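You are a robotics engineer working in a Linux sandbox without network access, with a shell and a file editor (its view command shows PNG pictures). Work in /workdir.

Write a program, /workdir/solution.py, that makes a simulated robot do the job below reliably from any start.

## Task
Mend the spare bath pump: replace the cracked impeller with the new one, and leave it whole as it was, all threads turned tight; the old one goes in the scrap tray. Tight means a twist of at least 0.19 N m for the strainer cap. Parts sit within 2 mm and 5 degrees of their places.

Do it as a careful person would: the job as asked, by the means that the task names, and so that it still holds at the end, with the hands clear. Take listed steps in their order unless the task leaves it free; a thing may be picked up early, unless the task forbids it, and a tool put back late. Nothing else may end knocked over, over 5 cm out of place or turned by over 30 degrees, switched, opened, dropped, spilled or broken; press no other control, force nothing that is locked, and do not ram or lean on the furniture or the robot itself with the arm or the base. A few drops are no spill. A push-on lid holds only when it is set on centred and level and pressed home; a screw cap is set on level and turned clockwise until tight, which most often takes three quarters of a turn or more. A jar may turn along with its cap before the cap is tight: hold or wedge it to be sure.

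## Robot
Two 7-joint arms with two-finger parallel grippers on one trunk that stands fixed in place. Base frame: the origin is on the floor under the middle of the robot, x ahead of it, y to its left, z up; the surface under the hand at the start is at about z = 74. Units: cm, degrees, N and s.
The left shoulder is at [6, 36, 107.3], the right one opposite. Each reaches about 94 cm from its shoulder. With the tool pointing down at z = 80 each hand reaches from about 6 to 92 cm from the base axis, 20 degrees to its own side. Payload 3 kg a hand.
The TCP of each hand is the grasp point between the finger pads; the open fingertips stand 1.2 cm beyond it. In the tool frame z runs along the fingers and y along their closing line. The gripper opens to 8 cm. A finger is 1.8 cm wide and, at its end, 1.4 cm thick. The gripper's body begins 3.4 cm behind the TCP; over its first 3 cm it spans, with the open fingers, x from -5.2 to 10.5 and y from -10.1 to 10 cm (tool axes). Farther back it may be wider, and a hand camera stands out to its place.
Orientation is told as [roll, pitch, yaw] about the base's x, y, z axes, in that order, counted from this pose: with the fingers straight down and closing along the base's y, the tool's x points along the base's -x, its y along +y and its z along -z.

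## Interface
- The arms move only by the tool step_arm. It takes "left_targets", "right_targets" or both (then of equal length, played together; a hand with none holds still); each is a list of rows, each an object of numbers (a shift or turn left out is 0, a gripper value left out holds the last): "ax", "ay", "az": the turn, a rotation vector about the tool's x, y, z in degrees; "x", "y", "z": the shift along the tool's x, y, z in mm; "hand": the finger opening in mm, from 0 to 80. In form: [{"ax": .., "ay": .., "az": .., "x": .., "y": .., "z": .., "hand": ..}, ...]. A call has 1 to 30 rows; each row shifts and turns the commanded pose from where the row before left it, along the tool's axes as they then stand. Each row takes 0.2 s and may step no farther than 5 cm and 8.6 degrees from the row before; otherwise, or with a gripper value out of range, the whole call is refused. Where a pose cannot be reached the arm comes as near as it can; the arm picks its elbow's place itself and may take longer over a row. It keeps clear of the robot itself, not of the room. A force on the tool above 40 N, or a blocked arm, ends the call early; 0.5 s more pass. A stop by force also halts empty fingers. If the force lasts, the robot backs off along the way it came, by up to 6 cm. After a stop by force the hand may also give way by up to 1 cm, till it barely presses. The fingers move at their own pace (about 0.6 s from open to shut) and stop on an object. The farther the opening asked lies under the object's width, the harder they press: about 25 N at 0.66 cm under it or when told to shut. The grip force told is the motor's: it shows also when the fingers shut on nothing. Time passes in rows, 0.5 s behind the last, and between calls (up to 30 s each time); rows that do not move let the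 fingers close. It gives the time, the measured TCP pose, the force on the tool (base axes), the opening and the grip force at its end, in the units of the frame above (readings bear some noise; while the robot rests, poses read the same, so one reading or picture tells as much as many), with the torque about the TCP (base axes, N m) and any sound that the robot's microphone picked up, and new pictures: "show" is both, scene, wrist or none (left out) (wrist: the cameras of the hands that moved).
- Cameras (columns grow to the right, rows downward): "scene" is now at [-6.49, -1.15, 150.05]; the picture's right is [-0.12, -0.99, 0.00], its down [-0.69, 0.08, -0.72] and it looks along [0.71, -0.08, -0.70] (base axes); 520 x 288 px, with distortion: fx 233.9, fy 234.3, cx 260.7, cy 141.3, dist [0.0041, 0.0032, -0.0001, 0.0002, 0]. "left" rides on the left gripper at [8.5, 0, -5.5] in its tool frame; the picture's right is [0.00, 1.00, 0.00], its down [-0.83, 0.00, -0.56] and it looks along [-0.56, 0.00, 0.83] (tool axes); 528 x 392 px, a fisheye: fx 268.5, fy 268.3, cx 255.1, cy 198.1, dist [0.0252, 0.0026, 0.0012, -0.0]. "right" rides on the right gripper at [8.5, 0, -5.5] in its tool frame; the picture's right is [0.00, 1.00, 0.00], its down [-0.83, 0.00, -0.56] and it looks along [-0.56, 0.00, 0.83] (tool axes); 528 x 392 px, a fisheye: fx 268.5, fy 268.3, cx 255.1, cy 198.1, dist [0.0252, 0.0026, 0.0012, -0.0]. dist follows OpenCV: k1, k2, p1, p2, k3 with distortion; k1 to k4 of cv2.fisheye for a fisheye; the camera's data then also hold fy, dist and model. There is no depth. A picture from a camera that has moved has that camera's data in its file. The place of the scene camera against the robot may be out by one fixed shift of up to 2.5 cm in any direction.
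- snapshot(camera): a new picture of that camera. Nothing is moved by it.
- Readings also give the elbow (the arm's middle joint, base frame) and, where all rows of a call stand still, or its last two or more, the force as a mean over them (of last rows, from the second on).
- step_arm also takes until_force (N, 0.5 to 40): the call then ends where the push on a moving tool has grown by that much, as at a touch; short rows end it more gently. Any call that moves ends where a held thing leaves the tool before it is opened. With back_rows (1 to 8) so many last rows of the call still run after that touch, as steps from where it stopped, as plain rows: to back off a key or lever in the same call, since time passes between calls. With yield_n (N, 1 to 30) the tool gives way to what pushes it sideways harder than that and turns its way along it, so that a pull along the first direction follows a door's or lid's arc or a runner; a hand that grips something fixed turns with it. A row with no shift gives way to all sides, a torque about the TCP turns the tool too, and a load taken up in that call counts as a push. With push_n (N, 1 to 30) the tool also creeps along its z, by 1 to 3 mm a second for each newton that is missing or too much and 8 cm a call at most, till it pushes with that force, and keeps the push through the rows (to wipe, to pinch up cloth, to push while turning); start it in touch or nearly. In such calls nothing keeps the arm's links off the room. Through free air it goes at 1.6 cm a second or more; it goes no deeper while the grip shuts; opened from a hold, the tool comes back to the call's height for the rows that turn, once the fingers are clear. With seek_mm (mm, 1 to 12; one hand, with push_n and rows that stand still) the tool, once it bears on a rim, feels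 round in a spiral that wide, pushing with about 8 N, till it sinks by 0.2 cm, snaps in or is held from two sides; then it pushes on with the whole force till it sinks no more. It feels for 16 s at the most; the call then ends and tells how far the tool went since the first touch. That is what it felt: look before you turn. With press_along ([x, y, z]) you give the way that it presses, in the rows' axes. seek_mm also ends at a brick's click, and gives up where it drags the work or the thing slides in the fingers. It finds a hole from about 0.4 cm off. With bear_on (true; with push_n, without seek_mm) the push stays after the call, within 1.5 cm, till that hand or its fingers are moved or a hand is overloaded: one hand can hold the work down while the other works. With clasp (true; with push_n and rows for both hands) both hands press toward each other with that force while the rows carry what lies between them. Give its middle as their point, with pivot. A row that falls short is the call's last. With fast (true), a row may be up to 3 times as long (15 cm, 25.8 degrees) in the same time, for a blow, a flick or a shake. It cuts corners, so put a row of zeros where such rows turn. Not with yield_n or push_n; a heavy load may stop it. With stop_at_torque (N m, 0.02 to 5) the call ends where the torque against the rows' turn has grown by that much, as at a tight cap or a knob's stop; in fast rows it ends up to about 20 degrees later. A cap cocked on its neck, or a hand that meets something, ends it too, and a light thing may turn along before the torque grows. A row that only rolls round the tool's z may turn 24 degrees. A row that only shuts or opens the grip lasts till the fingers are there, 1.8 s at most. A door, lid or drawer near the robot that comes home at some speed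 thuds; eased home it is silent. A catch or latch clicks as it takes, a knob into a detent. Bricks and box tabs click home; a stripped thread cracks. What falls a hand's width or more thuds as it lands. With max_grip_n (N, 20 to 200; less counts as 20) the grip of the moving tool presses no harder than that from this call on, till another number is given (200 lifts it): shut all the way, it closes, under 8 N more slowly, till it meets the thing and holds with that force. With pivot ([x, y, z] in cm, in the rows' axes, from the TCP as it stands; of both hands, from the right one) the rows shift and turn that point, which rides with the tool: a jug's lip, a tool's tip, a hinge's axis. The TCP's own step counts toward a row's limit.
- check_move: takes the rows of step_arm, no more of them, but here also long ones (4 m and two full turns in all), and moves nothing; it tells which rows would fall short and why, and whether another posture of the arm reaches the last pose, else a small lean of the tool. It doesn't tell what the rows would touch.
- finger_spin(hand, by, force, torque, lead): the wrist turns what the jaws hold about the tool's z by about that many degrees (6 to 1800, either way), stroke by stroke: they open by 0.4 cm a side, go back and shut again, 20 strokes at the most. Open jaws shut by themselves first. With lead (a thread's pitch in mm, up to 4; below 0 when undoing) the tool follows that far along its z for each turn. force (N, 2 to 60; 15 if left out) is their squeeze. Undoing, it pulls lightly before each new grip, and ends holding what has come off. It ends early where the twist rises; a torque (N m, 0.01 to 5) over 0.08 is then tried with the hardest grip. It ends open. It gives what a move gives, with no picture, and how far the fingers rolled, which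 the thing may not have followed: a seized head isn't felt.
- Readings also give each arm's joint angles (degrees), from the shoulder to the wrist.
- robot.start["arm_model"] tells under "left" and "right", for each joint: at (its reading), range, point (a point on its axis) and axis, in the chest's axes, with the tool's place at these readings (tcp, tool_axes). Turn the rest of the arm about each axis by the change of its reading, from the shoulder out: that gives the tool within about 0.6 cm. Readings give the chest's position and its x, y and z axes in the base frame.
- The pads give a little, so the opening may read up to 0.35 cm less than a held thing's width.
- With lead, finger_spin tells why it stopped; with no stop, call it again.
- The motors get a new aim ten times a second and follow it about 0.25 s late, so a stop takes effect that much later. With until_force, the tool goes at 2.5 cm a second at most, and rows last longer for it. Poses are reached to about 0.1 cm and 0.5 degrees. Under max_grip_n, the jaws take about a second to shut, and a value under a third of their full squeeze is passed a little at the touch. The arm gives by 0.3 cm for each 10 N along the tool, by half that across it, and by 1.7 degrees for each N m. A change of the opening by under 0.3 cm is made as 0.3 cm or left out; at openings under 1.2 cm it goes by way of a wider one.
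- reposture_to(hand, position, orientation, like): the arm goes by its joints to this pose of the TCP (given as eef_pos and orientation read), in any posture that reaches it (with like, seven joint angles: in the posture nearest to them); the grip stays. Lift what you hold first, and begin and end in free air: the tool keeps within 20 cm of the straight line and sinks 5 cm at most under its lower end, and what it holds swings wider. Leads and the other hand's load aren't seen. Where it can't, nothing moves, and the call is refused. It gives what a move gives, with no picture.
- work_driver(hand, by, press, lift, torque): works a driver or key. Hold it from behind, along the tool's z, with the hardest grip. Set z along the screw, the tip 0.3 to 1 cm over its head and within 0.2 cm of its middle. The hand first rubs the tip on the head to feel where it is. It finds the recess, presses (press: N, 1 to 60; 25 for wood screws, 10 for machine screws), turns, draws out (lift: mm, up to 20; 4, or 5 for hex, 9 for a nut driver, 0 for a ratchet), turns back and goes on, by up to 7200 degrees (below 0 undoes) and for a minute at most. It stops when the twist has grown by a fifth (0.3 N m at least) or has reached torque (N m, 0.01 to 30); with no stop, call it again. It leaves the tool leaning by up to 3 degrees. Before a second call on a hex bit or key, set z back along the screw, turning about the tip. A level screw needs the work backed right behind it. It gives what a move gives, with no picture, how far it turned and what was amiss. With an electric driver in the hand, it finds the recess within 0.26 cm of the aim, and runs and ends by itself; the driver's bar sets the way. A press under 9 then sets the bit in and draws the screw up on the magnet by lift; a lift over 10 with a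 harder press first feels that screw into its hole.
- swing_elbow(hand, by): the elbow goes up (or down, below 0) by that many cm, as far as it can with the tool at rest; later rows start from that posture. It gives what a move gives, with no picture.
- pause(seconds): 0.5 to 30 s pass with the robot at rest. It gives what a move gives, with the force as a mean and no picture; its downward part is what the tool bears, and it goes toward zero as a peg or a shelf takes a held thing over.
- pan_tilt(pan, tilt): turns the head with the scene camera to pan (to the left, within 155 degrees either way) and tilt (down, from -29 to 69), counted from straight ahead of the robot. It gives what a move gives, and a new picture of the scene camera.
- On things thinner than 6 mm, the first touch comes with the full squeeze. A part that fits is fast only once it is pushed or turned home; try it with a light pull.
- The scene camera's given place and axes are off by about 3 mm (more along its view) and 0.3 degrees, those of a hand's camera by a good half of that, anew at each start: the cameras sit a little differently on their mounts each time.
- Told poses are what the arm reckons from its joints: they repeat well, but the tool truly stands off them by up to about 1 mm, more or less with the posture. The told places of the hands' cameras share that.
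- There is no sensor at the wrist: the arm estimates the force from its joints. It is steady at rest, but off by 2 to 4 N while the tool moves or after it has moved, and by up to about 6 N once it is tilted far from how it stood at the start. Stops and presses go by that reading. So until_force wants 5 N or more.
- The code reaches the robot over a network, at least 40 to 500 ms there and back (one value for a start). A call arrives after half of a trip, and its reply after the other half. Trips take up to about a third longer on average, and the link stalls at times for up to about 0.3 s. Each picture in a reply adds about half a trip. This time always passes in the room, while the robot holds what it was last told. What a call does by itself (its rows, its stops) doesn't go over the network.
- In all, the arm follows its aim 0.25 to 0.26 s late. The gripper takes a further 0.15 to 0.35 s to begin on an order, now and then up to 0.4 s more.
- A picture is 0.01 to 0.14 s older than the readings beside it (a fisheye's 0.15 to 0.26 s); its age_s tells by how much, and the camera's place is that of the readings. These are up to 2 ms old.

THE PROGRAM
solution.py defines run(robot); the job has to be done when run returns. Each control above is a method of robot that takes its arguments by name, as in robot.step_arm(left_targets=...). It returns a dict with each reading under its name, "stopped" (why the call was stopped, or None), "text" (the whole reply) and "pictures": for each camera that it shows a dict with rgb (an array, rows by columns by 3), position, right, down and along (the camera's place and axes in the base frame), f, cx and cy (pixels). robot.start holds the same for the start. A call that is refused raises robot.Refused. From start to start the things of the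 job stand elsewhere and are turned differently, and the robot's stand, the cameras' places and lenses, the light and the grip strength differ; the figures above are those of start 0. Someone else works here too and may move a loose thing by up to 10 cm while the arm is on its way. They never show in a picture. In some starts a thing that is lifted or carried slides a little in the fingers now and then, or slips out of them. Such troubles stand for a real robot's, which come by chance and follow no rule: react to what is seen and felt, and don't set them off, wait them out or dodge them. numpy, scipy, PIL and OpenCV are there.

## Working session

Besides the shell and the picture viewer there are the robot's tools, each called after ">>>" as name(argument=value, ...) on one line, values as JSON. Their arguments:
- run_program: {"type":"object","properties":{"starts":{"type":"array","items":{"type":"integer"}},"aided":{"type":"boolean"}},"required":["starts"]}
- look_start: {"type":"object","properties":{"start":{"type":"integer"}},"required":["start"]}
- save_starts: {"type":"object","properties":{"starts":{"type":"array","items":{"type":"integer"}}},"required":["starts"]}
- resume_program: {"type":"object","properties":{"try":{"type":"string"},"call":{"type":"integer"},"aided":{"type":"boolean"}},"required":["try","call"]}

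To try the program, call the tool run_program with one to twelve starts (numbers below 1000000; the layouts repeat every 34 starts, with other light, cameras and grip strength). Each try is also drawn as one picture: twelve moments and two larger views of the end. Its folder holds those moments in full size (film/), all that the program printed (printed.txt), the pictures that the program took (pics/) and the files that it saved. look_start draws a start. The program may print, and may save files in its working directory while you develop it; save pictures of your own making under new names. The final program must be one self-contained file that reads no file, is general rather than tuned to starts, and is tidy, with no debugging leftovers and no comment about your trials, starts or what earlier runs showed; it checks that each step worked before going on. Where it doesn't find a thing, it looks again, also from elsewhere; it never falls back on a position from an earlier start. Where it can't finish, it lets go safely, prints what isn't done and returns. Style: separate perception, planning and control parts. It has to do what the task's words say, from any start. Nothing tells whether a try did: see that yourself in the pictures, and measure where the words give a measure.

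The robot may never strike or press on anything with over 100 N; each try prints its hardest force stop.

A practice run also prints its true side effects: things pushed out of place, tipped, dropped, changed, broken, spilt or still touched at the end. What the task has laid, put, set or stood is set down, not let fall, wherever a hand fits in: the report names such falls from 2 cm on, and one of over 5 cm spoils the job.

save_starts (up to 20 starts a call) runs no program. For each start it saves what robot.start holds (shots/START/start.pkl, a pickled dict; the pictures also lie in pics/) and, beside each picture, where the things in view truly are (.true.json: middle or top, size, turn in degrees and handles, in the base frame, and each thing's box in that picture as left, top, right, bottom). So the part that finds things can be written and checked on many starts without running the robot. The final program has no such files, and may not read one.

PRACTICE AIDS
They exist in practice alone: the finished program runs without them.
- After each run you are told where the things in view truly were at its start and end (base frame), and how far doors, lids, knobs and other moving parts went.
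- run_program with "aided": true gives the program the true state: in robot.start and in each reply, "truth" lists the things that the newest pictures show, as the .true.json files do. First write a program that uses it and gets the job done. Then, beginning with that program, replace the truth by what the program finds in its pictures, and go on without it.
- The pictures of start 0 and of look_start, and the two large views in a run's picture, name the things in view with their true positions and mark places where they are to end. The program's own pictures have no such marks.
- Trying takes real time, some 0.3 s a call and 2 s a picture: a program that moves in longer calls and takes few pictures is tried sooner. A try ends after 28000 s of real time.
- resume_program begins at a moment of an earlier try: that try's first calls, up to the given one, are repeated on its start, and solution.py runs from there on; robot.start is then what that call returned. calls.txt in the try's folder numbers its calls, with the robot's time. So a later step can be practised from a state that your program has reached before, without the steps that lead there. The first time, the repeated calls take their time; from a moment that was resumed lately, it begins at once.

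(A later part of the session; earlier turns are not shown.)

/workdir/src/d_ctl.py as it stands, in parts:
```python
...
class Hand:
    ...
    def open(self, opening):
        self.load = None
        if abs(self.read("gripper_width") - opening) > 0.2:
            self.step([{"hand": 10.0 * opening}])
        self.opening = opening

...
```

View /workdir/view/a.png

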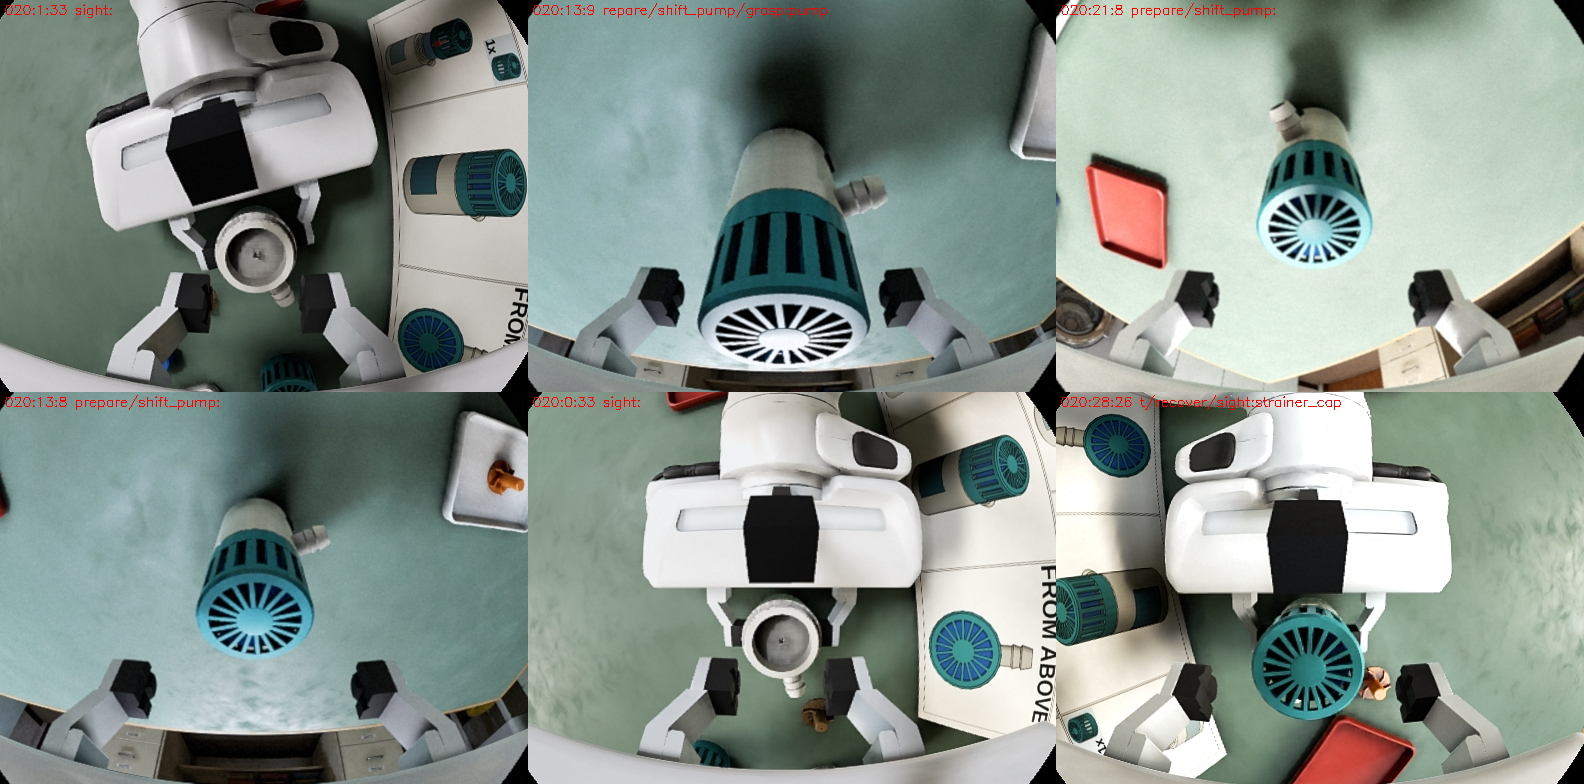

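```bash
cd /workdir; ls runs/020_start5/film | tr '\n' ' '; python3 - <<'E'
from PIL import Image
im=Image.open('/workdir/runs/020_start5/film.png'); print(im.size)
w,h=im.size; im.crop((0,int(h*0.55),w,h)).save('/workdir/view/a.png')
E
grep -h "w [0-9.]* " runs/020_start28/log.txt | grep "c17[3-7] " | cut -c1-200; for s in 0 1 5 10 11 15 16 22 23 28; do grep -h "put_in/insert" runs/020_start$s/log.txt | grep SEE | sed -E 's/.*insert:([a-z]{3}).*foot ([0-9.]+).*fit ([0-9.]+) off (\[[^]]*\]) err (\[[^]]*\]) \[([0-9.]+).*tilt (.*)/\1 \3 \4 dz \2 \6 t\7;/' | head -5 | tr -s ' ' | tr '\n' ' '; echo; done
```

```text
00_0s.png 01_24s.png 02_47s.png 03_64s.png 04_91s.png 05_115s.png 06_147s.png 07_186s.png 08_230s.png 09_271s.png 10_339s.png 11_401s.png (1280, 1000)
 302.0 c173 step r unscrew/grip_cap: 8   [74.05, -8.72, 85.0] F [-0.9, -0.2, -1.5] Tz 0.17 0.28 w 7.39 0.0 j4 97.7  
 303.9 c174 step r unscrew/grip_cap: 1  0.0 [74.05, -8.67, 85.0] F [-0.7, -0.1, -1.4] Tz 0.19 0.36 w 5.68 37.5 j4 97.6  
 306.7 c175 step r unscrew: 10   [74.05, -8.66, 85.04] F [0.1, -1.0, -0.7] Tz 0.03 0.2 w 5.68 36.8 j4 67.5  
 308.0 c176 step r unscrew/cap_is_free: 3   [74.0, -8.64, 85.68] F [-0.9, -0.5, -2.7] Tz 0.13 0.24 w 5.68 37.4 j4 67.8  
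 309.8 c177 step r take_out/lift:strainer_cap 5   [74.05, -8.64, 90.53] F [0.2, -1.3, -0.9] Tz 0.27 0.28 w 2.38 0.1 j4 68.0 STOP stopped in row 5 (right hand): the held thing left the tool; the comman
new 0.21 [-0. 0.01] dz 86.10 86.1 t0; cov 0.26 [ 0.01 -0.03] dz 87.10 87.0 t0; fil 0.46 [-0.03 -0.03] dz 88.00 88.0 t0; str 0.29 [ 0.01 -0.11] dz 87.30 87.2 t0; 
new 0.16 [0.09 0.04] dz 86.10 86.2 t0; new 0.16 [0.14 0. ] dz 86.10 86.1 t0; new 0.16 [ 0.09 -0.1 ] dz 86.10 86.1 t0; new 0.16 [0.04 0.02] dz 86.10 86.1 t0; new 0.15 [0.09 0.05] dz 86.10 86.1 t0; 
new 0.20 [0.03 0.04] dz 86.10 86.1 t0; cov 0.23 [-0.11 0.03] dz 87.10 87.1 t0; 
new 0.18 [ 0.09 -0.02] dz 86.10 86.1 t0; 
new 0.11 [-0.06 0.03] dz 86.10 86.1 t0; cov 0.32 [-0.05 0.07] dz 87.10 87.1 t0; fil 0.39 [-0.06 0.03] dz 88.00 88.0 t0; str 0.26 [0.01 0.04] dz 87.30 87.3 t0; 
new 0.14 [ 0. -0.03] dz 86.10 86.1 t0; cov 0.28 [0.09 0.03] dz 87.10 87.1 t0; fil 0.46 [ 0.05 -0.01] dz 88.00 88.0 t0; str 0.25 [0. 0.04] dz 87.30 87.3 t0; 
new 0.20 [-0.03 0.02] dz 86.10 86.1 t0; cov 0.28 [-0.1 0.03] dz 87.10 87.1 t0; fil 0.48 [-0.03 0.03] dz 88.00 88.0 t0; str 0.33 [-0.14 0.1 ] dz 87.30 87.3 t0; 
new 0.17 [-0. -0.] dz 86.10 86.2 t0; cov 0.29 [0.03 0. ] dz 87.10 87.2 t0; fil 0.35 [-0.03 0.09] dz 88.00 87.9 t0; str 0.30 [-0.1 0.01] dz 87.30 87.3 t0; 
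new 0.20 [0.05 0.01] dz 86.10 86.1 t0; cov 0.29 [-0. 0.04] dz 87.10 87.1 t0; fil 0.41 [ 0.03 -0.07] dz 88.00 88.0 t0; str 0.30 [ 0.05 -0.03] dz 87.30 87.3 t0; 
new 0.16 [-0.16 0.9 ] dz 86.10 86.0 t0; cov 0.30 [-0.04 -0. ] dz 87.10 86.8 t0; fil 0.42 [-0.05 -0.09] dz 88.00 88.0 t0; str 0.26 [ 0.02 -0.01] dz 87.30 87.2 t0; 
```

View /workdir/view/a.png

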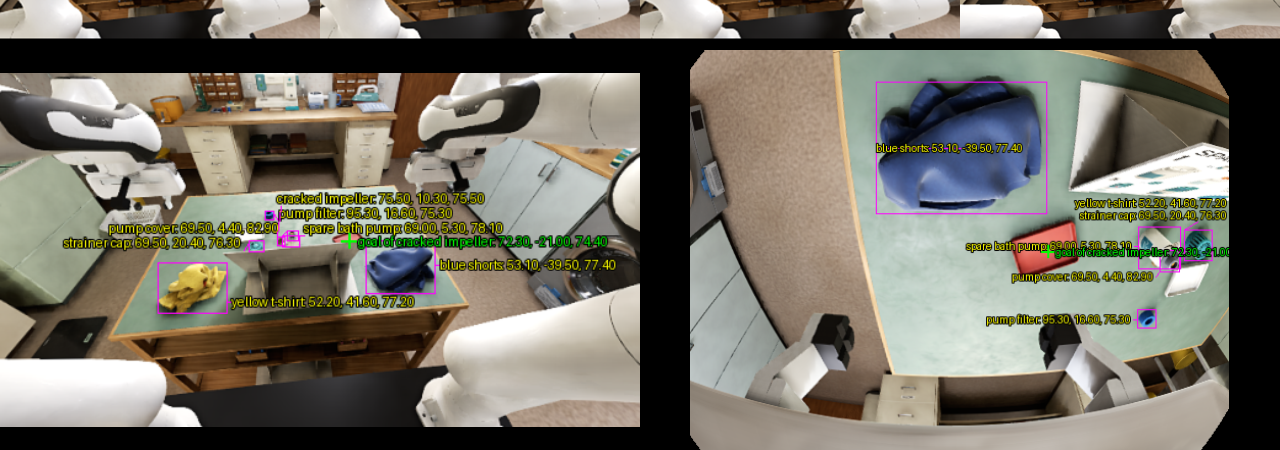

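```bash
cd /workdir; wc -l src/*.py; cat src/a_base.py
```

```text
  141 src/a_base.py
  274 src/b_see.py
  424 src/c_plan.py
  761 src/d_ctl.py
   61 src/z_dev.py
 1661 total
"""Replace the cracked impeller of the spare bath pump.

The pump is stood on a free spot where one hand can hold its body from the side. The other hand unscrews the
strainer cap, lays out filter, cover and old impeller, fits the new impeller, builds the pump up again and turns
the cap tight. The old impeller then goes into the scrap tray and the pump back to where it stood.

Units are cm, degrees and N, in the base frame. A tool pose is [x, y, z, azimuth, lean]: the hand leans from the
vertical by `lean` toward `azimuth`, camera uppermost, and its fingers close level.
"""
import math
from contextlib import suppress
from dataclasses import dataclass, field

import cv2
import numpy as np
from scipy.sparse.csgraph import dijkstra
from scipy.spatial import ConvexHull
from scipy.spatial.transform import Rotation


# ======================================================================================================
# The things of the job, and geometry
# ======================================================================================================

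TABLE = 74.0
TRAVEL = 112.0
UP = np.array([0.0, 0.0, 1.0])
SIDE = {"left": 1, "right": -1}
OTHER = {"left": "right", "right": "left"}
CAMERA_IN_TOOL = np.array([8.5, 0.0, -5.5])

WORK_LEAN = 32.0
HOLD_LEAN = 82.5
HOLD_HEIGHT = TABLE + 5.4
STROKE = 60.0
HOVER = 5.5
CARRY = 3.0
PITCH = 0.3
THREAD_LENGTH = 0.8
TIGHT = 0.4

DISH_SIZE = (13.0, 10.0)
DISH_FLOOR = TABLE + 0.4
DISH_RIM = TABLE + 1.6
LEAFLET_WIDTH = 42.0
LEAFLET_PROFILE = ((0.0, 0.0), (13.0, 26.5), (16.0, 26.5), (19.3, 0.0))
CLOTHES_HEIGHT = 12.0
BARB_REACH = 4.9
BARB_HEIGHT = TABLE + 6.0


@dataclass(frozen=True)
class Part:
    name: str
    radius: float
    height: float
    seat: float       # height of its foot when it lies in the pump; for the cap, on top of the thread
    grasp: float      # the grasp point, above its foot
    width: float      # what the jaws read when they hold it
    opening: float    # what the jaws open to around it


PUMP = Part("pump", 2.85, 11.6, TABLE, 10.3, 5.6, 8.0)
CAP = Part("strainer cap", 2.85, 4.6, TABLE + 7.8, 3.3, 5.6, 7.4)
FILTER = Part("filter", 2.25, 2.6, TABLE + 8.5, 1.85, 4.45, 6.8)
COVER = Part("cover", 2.35, 2.6, TABLE + 7.6, 2.55, 2.53, 4.8)
OLD = Part("cracked impeller", 1.7, 3.0, TABLE + 6.6, 3.25, 1.1, 3.5)
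NEW = Part("new impeller", 1.7, 3.0, TABLE + 6.6, 3.25, 1.1, 3.5)


class Trouble(Exception):
    """A step did not work out."""


def wrap(angle):
    return (angle + 180.0) % 360.0 - 180.0


def heading(angle):
    angle = np.radians(angle)
    return np.stack([np.cos(angle), np.sin(angle)], -1)


def bearing(vector):
    return np.degrees(np.arctan2(vector[..., 1], vector[..., 0]))


def length(vector):
    return np.linalg.norm(vector, axis=-1)


def joined(xy, *columns):
    """Places in the plane with further columns added; everything is broadcast."""
    xy = np.asarray(xy, float)
    return np.stack(np.broadcast_arrays(xy[..., 0], xy[..., 1], *columns), -1)


def at_height(pose, z):
    return joined(pose[..., :2], z, pose[..., 3], pose[..., 4])


def tool_axes(pose):
    """The tool's x, y and z axes as columns."""
    out = joined(heading(pose[..., 3]), 0.0)
    lean = np.radians(pose[..., 4:5])
    x = np.sin(lean) * UP - np.cos(lean) * out
    z = -np.sin(lean) * out - np.cos(lean) * UP
    return np.stack([x, np.cross(z, x), z], -1)


def rectangle(centre, yaw, size):
    along, across = heading(yaw) * size[0] / 2, heading(yaw + 90) * size[1] / 2
    return np.array([centre + i * along + j * across for i, j in ((1, 1), (-1, 1), (-1, -1), (1, -1))])


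def circle(centre, radius, count=16):
    return np.asarray(centre) + radius * heading(np.arange(count) * 360.0 / count)


def lattice(xs, ys):
    return np.stack(np.meshgrid(xs, ys, indexing="ij"), -1)


def lies_in(place, dish, margin=0.0):
    return dish is not None and all(abs((place - dish[0]) @ heading(dish[1] + turn)) < size / 2 - margin
                                    for turn, size in zip((0, 90), DISH_SIZE))


@dataclass
class Layout:
    """Where things stand: each of dish, tray and leaflet as (centre, yaw)."""
    pump: np.ndarray = None
    barb: float = None
    dish: tuple = None
    tray: tuple = None
    leaflet: tuple = None     # the middle of its foot line, and the way it faces
    heaps: list = field(default_factory=list)
    parts: dict = field(default_factory=dict)     # loose parts: (place, height of the surface under them)

    def floor_at(self, place):
        return DISH_FLOOR if lies_in(place, self.dish) or lies_in(place, self.tray) else TABLE
```

```bash
cd /workdir; cat src/b_see.py
```

```text
# ======================================================================================================
# Perception
# ======================================================================================================

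class View:
    """A hand camera's picture, as logarithms of the light in each colour against that of the green table."""

    def __init__(self, picture, misplacement=(0.0, 0.0)):
        self.picture = picture
        self.image_axes = np.array([picture["right"], picture["down"]]).T
        self.eye = np.array(picture["position"]) + self.image_axes @ misplacement
        light = np.log(picture["rgb"].astype(np.float32) + 10.0)
        rows, columns = np.indices(light.shape[:2])
        down, aside = rows - picture["cy"], np.abs(columns - picture["cx"])
        own_hand = (down > 140) | ((down > 50) & (aside > 80) & (aside < 100 + 1.2 * down))
        self.unhidden = (~own_hand & (np.hypot(down, aside) < 290)).astype(np.float32)
        red, blue = tints(light)
        table = (self.unhidden > 0) & (red < -0.03) & (red > -0.5) & (np.abs(blue) < 0.35)
        if table.mean() > 0.05:
            light -= np.median(light[table][:, 1]) + np.float32([np.median(red[table]), 0, np.median(blue[table])])
        self.light = light

    def project(self, points):
        camera = self.picture
        x, y, z = ((points - self.eye) @ np.array(camera[axis]) for axis in ("right", "down", "along"))
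        off_axis = np.maximum(np.hypot(x, y), 1e-9)
        angle = np.arctan2(off_axis, z)
        scale = angle * np.polyval([*camera["dist"][3::-1], 1.0], angle ** 2) / off_axis
        return (np.float32(camera["f"] * x * scale + camera["cx"]), np.float32(camera["fy"] * y * scale + camera["cy"]))

    def sample(self, points):
        """The light at a sheet of points, and whether each is in plain sight."""
        columns, rows = self.project(points)
        return (cv2.remap(self.light, columns, rows, cv2.INTER_CUBIC, borderMode=cv2.BORDER_REPLICATE),
                cv2.remap(self.unhidden, columns, rows, cv2.INTER_NEAREST))


def tints(light):
    return light[..., 0] - light[..., 1], light[..., 2] - light[..., 1]


def over(value, edge, softness=0.1):
    return np.clip(0.5 + (value - edge) / softness, 0.0, 1.0)


def looks(colour, light):
    """How well light fits a colour, from 0 to 1."""
    red, blue = tints(light)
    if colour == "white":
        return np.clip(np.minimum(light[..., 0], light[..., 2]) + 0.1, 0.0, 0.8) / 0.8
    if colour == "red":
        return np.clip(red / 0.7, 0.0, 1.0) * over(blue, -0.22)
    if colour == "teal":
        return over(-red, 0.2, 0.2) * over(0.42, blue)
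    if colour == "blue":
        return over(-red, 0.1) * over(blue, 0.36)
    if colour == "orange":
        return over(red, 0.55, 0.2) * over(-blue, 0.3, 0.2)
    if colour == "brown":
        return over(red, 0.27) * over(0.7, red, 0.2) * over(-blue, 0.03)
    if colour == "grey":
        return over(red, 0.0) * over(0.27, red) * over(blue, 0.05) * over(0.35, blue) * over(0.1, light[..., 1], 0.3)
    return np.maximum(over(-blue, 0.4) * over(red, 0.1), over(blue, 0.35) * over(red, -0.3))    # cloth


def correlate(image, kernel):
    return cv2.filter2D(np.float32(image), -1, np.float32(kernel), borderType=cv2.BORDER_CONSTANT)


def offsets(half, cell):
    steps = np.arange(-round(half / cell), round(half / cell) + 1) * cell
    return lattice(steps, steps)


class Chart:
    """What several views together show on level planes over the table."""

    CELL = 0.4

    def __init__(self, views, low=(22.0, -72.0), high=(115.0, 72.0)):
        self.views = views
        self.grid = lattice(*(np.arange(a, b, self.CELL) for a, b in zip(low, high)))

    def colour(self, colour, z, unseen=0.0):
        total, weights = 1e-3 * unseen, 1e-3
        points = joined(self.grid, z)
        for view in self.views:
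            light, seen = view.sample(points)
            weight = cv2.blur(seen, (5, 5)) * seen * ((view.eye[2] - z) / length(points - view.eye)) ** 3
            total, weights = total + weight * looks(colour, light), weights + weight
        return total / weights

    def best(self, scores, allowed):
        scores = np.where(allowed, scores, -1.0)
        index = np.unravel_index(scores.argmax(), scores.shape)
        return float(scores[index]), self.grid[index]

    def match(self, image, pattern, half, yaws, allowed):
        """The best (score, centre, yaw) for a pattern given as a function of its own two coordinates."""
        around, results = offsets(half, self.CELL), []
        for yaw in yaws:
            kernel = pattern(around @ heading(yaw), around @ heading(yaw + 90))
            results.append((*self.best(correlate(image, kernel / kernel[kernel > 0].sum()), allowed(yaw)), yaw))
        return max(results, key=lambda result: result[0])

    def spot(self, colour, z, radius, allowed):
        disc = length(offsets(radius, self.CELL)) <= radius
        return self.best(correlate(self.colour(colour, z), disc / disc.sum()), allowed)

    def leaflet(self):
        def foot(ahead, aside):
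            edge = np.clip(-ahead / self.CELL, -1, 1) * over(2.0, np.abs(ahead), self.CELL)
            return edge * (2 * over(LEAFLET_WIDTH / 2, np.abs(aside), self.CELL) - 1) * (np.abs(aside) < 25)

        def faces_the_table(yaw):
            return ((np.array([68.0, 0.0]) - self.grid) @ heading(yaw) > 0) & (np.abs(self.grid[..., 1]) < 35)

        white = self.colour("white", TABLE)
        yaws = np.concatenate([np.arange(-36, 37, 2), np.arange(144, 217, 2)])
        score, centre, yaw = self.match(white, foot, 26, yaws, faces_the_table)
        return (centre, yaw) if score > 0.08 else None

    def dish(self, colour, allowed):
        def rim(along, across):
            outside = np.maximum(np.abs(along) - DISH_SIZE[0] / 2, np.abs(across) - DISH_SIZE[1] / 2)
            kernel = np.clip(-outside / self.CELL, -1, 1) * (np.abs(outside + 0.5) < 2.5)
            return np.where(kernel > 0, kernel, kernel * kernel[kernel > 0].sum() / -kernel[kernel < 0].sum())

        image = self.colour(colour, TABLE + 1.0, 0.4)
        score, centre, yaw = self.match(image, rim, 11, range(0, 180, 4), lambda _: allowed)
        return (centre, yaw) if score > 0.15 else None

    def heaps(self):
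        cloth = cv2.morphologyEx(np.uint8(self.colour("cloth", TABLE + 2.0) > 0.4), cv2.MORPH_OPEN, np.ones((7, 7)))
        contours, _ = cv2.findContours(cloth, cv2.RETR_EXTERNAL, cv2.CHAIN_APPROX_SIMPLE)
        outlines = [cv2.approxPolyDP(cv2.convexHull(c), 2, True)[:, 0] for c in contours
                    if cv2.contourArea(c) * self.CELL ** 2 > 50]
        return [self.grid[outline[:, 1], outline[:, 0]] for outline in outlines]

    def clear_of(self, leaflet, heaps):
        """Where neither the leaflet with its pictures of the parts nor a heap of clothes shows."""
        clear = (np.abs(self.grid[..., 1]) < 55) & (self.grid[..., 0] > 35) & (self.grid[..., 0] < 98)
        if leaflet:
            away = self.grid - leaflet[0]
            ahead, aside = away @ heading(leaflet[1]), np.abs(away @ heading(leaflet[1] + 90))
            clear &= (ahead > 3.0) | (aside > LEAFLET_WIDTH / 2 + 5 - ahead)
        for outline in heaps:
            clear &= prism(outline, TABLE + 1).distance(joined(self.grid, TABLE - 2)) > 1.0
        return clear


def read_layout(views):
    """Everything that the overview shows; what it does not show stays None."""
    chart, layout = Chart(views), Layout()
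    layout.leaflet, layout.heaps = chart.leaflet(), chart.heaps()
    clear = chart.clear_of(layout.leaflet, layout.heaps)
    layout.dish, layout.tray = chart.dish("white", clear), chart.dish("red", clear)
    score, place = chart.spot("teal", TABLE + PUMP.height, 2.5, clear)
    if score > 0.2:
        layout.pump = place
    score, place = chart.spot("orange", TABLE + 1.2, 1.5, clear)
    if score > 0.2:
        layout.parts[NEW] = (place, layout.floor_at(place))
    return layout


def find_dish(view, colour, around):
    chart = Chart([view], around - 24.0, around + 24.0)
    return chart.dish(colour, length(chart.grid - around) < 12.0)


@dataclass(frozen=True)
class Shape:
    """How a round thing shows from above. Heights count from its foot."""
    rings: tuple          # (height, radius, weight) of each round edge
    colour: str = None
    patch: tuple = None   # (height, inner radius, outer radius) of where it has that colour
    spokes: tuple = None  # the same, of where its edges run outward


IMPELLER_RINGS = ((0.25, 1.68, 2), (3.0, 0.58, 1))
SHAPES = {
    PUMP: Shape(((11.3, 2.8, 1),), "teal", (11.6, 2.2, 2.6), (11.6, 1.1, 2.0)),
    CAP: Shape(((4.3, 2.8, 1),), "teal", (4.6, 2.2, 2.6), (4.6, 1.1, 2.0)),
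    FILTER: Shape(((2.5, 2.22, 1),), "blue", (2.6, 0.0, 2.0)),
    COVER: Shape(((0.9, 2.35, 1), (2.6, 0.83, 1)), "grey", (0.9, 1.4, 2.2)),
    OLD: Shape(IMPELLER_RINGS, "brown", (3.0, 0.0, 0.5)),
    NEW: Shape(IMPELLER_RINGS, "orange", (1.5, 0.0, 1.2)),
}
NECK = Shape(((8.2, 1.83, 1),))
FINE = 0.06


def edge_directions(view, points):
    """Edges on a level sheet of points: complex numbers up to size 1, at twice the angle of the edge's normal."""
    light = cv2.GaussianBlur(view.sample(points)[0], (0, 0), 0.9)
    slope = cv2.Sobel(light, cv2.CV_32F, 0, 1) + 1j * cv2.Sobel(light, cv2.CV_32F, 1, 0)
    strength = np.float32((np.abs(slope) ** 2).sum(-1))
    return (slope ** 2).sum(-1) / (cv2.dilate(strength, np.ones((5, 5))) + 0.25 ** 2)


def find_round(view, shape, foot, around, reach):
    """The centre, within `reach` of `around`, where a shape with its foot at that height fits best, and the fit."""
    nearby = offsets(3.0, FINE)
    distance, twice = length(nearby), np.exp(2j * np.radians(bearing(nearby)))
    grid = around + offsets(reach + 3.1, FINE)

    def roundness(height, zone):
        edges, kernel = edge_directions(view, joined(grid, foot + height)), twice * zone / zone.sum()
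        return correlate(edges.real, kernel.real) + correlate(edges.imag, kernel.imag)

    terms = [(weight, roundness(height, np.exp(-0.5 * ((distance - radius) / 0.05) ** 2)))
             for height, radius, weight in shape.rings]
    if shape.spokes:
        height, inner, outer = shape.spokes
        terms.append((2, -roundness(height, (distance > inner) & (distance < outer))))
    fit = sum(weight * term for weight, term in terms) / sum(weight for weight, _ in terms)
    if shape.colour:
        height, inner, outer = shape.patch
        zone = (distance >= inner) & (distance < outer)
        share = correlate(looks(shape.colour, view.sample(joined(grid, foot + height))[0]), zone / zone.sum())
        fit = fit * np.clip(share / 0.4, 0.0, 1.0)
    fit = np.where(length(grid - around) <= reach, fit, 0.0)
    i, j = np.unravel_index(fit.argmax(), fit.shape)
    if fit[i, j] <= 0:
        return around, 0.0
    peak = np.s_[i - 3:i + 4, j - 3:j + 4]
    weights = np.maximum(fit[peak] - 0.8 * fit[i, j], 0.0)
    return (grid[peak] * weights[..., None]).sum((0, 1)) / weights.sum(), float(fit[i, j])


def find_barb(views, centre):
    """The direction of the hose barb, which shows as a pale stub beside the cap, and how plainly it shows."""
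    directions = np.arange(0.0, 360.0, 2.0)
    total, weights = 0.0, 0.3
    for view in views:
        strips = []
        for aside in (-1.15, -0.95, -0.25, 0.0, 0.25, 0.95, 1.15):
            places = (centre + np.linspace(3.5, 4.7, 7)[:, None] * heading(directions)[:, None]
                      + aside * heading(directions + 90)[:, None])
            light, seen = view.sample(joined(places, BARB_HEIGHT + 0.2))
            for z in np.linspace(BARB_HEIGHT - 6.0, TABLE + PUMP.height, 12):
                on_ray = places + (view.eye[:2] - places) * (z - BARB_HEIGHT) / (view.eye[2] - BARB_HEIGHT)
                seen = seen * (length(on_ray - centre) > PUMP.radius + 0.15)
            strips.append((np.clip(tints(light)[0], -0.1, 0.3) + 0.25 * light[..., 1], seen))
        pale, seen = np.array([strip[0] for strip in strips]), np.prod([strip[1] for strip in strips], 0)
        contrast = pale[2:5].mean(0) - np.maximum(pale[:2].mean(0), pale[5:].mean(0))
        weight = seen * (20.0 / length(view.eye - joined(centre, BARB_HEIGHT))) ** 2
        total, weights = total + (weight * np.clip(contrast, -0.05, 0.3)).sum(1), weights + weight.sum(1)
    score = total / weights
    score = sum(np.roll(score, k) for k in range(-2, 3)) / 5
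    return float(directions[score.argmax()]), float(score.max())


def camera_misplacement(views, places, top):
    """How far a camera sits off its told place, from where it saw one thing while turned different ways about it."""
    equations = []
    for view, place in zip(views, places):
        ray = joined(place, top) - view.eye
        slide = view.image_axes[:2] - np.outer(ray[:2] / ray[2], view.image_axes[2])
        equations.append(np.hstack([np.eye(2), -slide]))
    solution = np.linalg.lstsq(np.vstack(equations), np.concatenate(places), rcond=None)[0]
    misfit = np.abs(np.vstack(equations) @ solution - np.concatenate(places)).max()
    return solution[2:], misfit


def find_height(view, shape, foot, around):
    """The height of a shape's foot, told by how large it shows from close by, and the fit."""
    feet = foot + np.arange(-0.6, 1.41, 0.1)
    fits = np.array([find_round(view, shape, z, around, 0.5)[1] for z in feet])
    weights = np.maximum(fits - 0.8 * fits.max(), 0.0) + 1e-9
    return float(feet @ weights / weights.sum()), float(fits.max())
```

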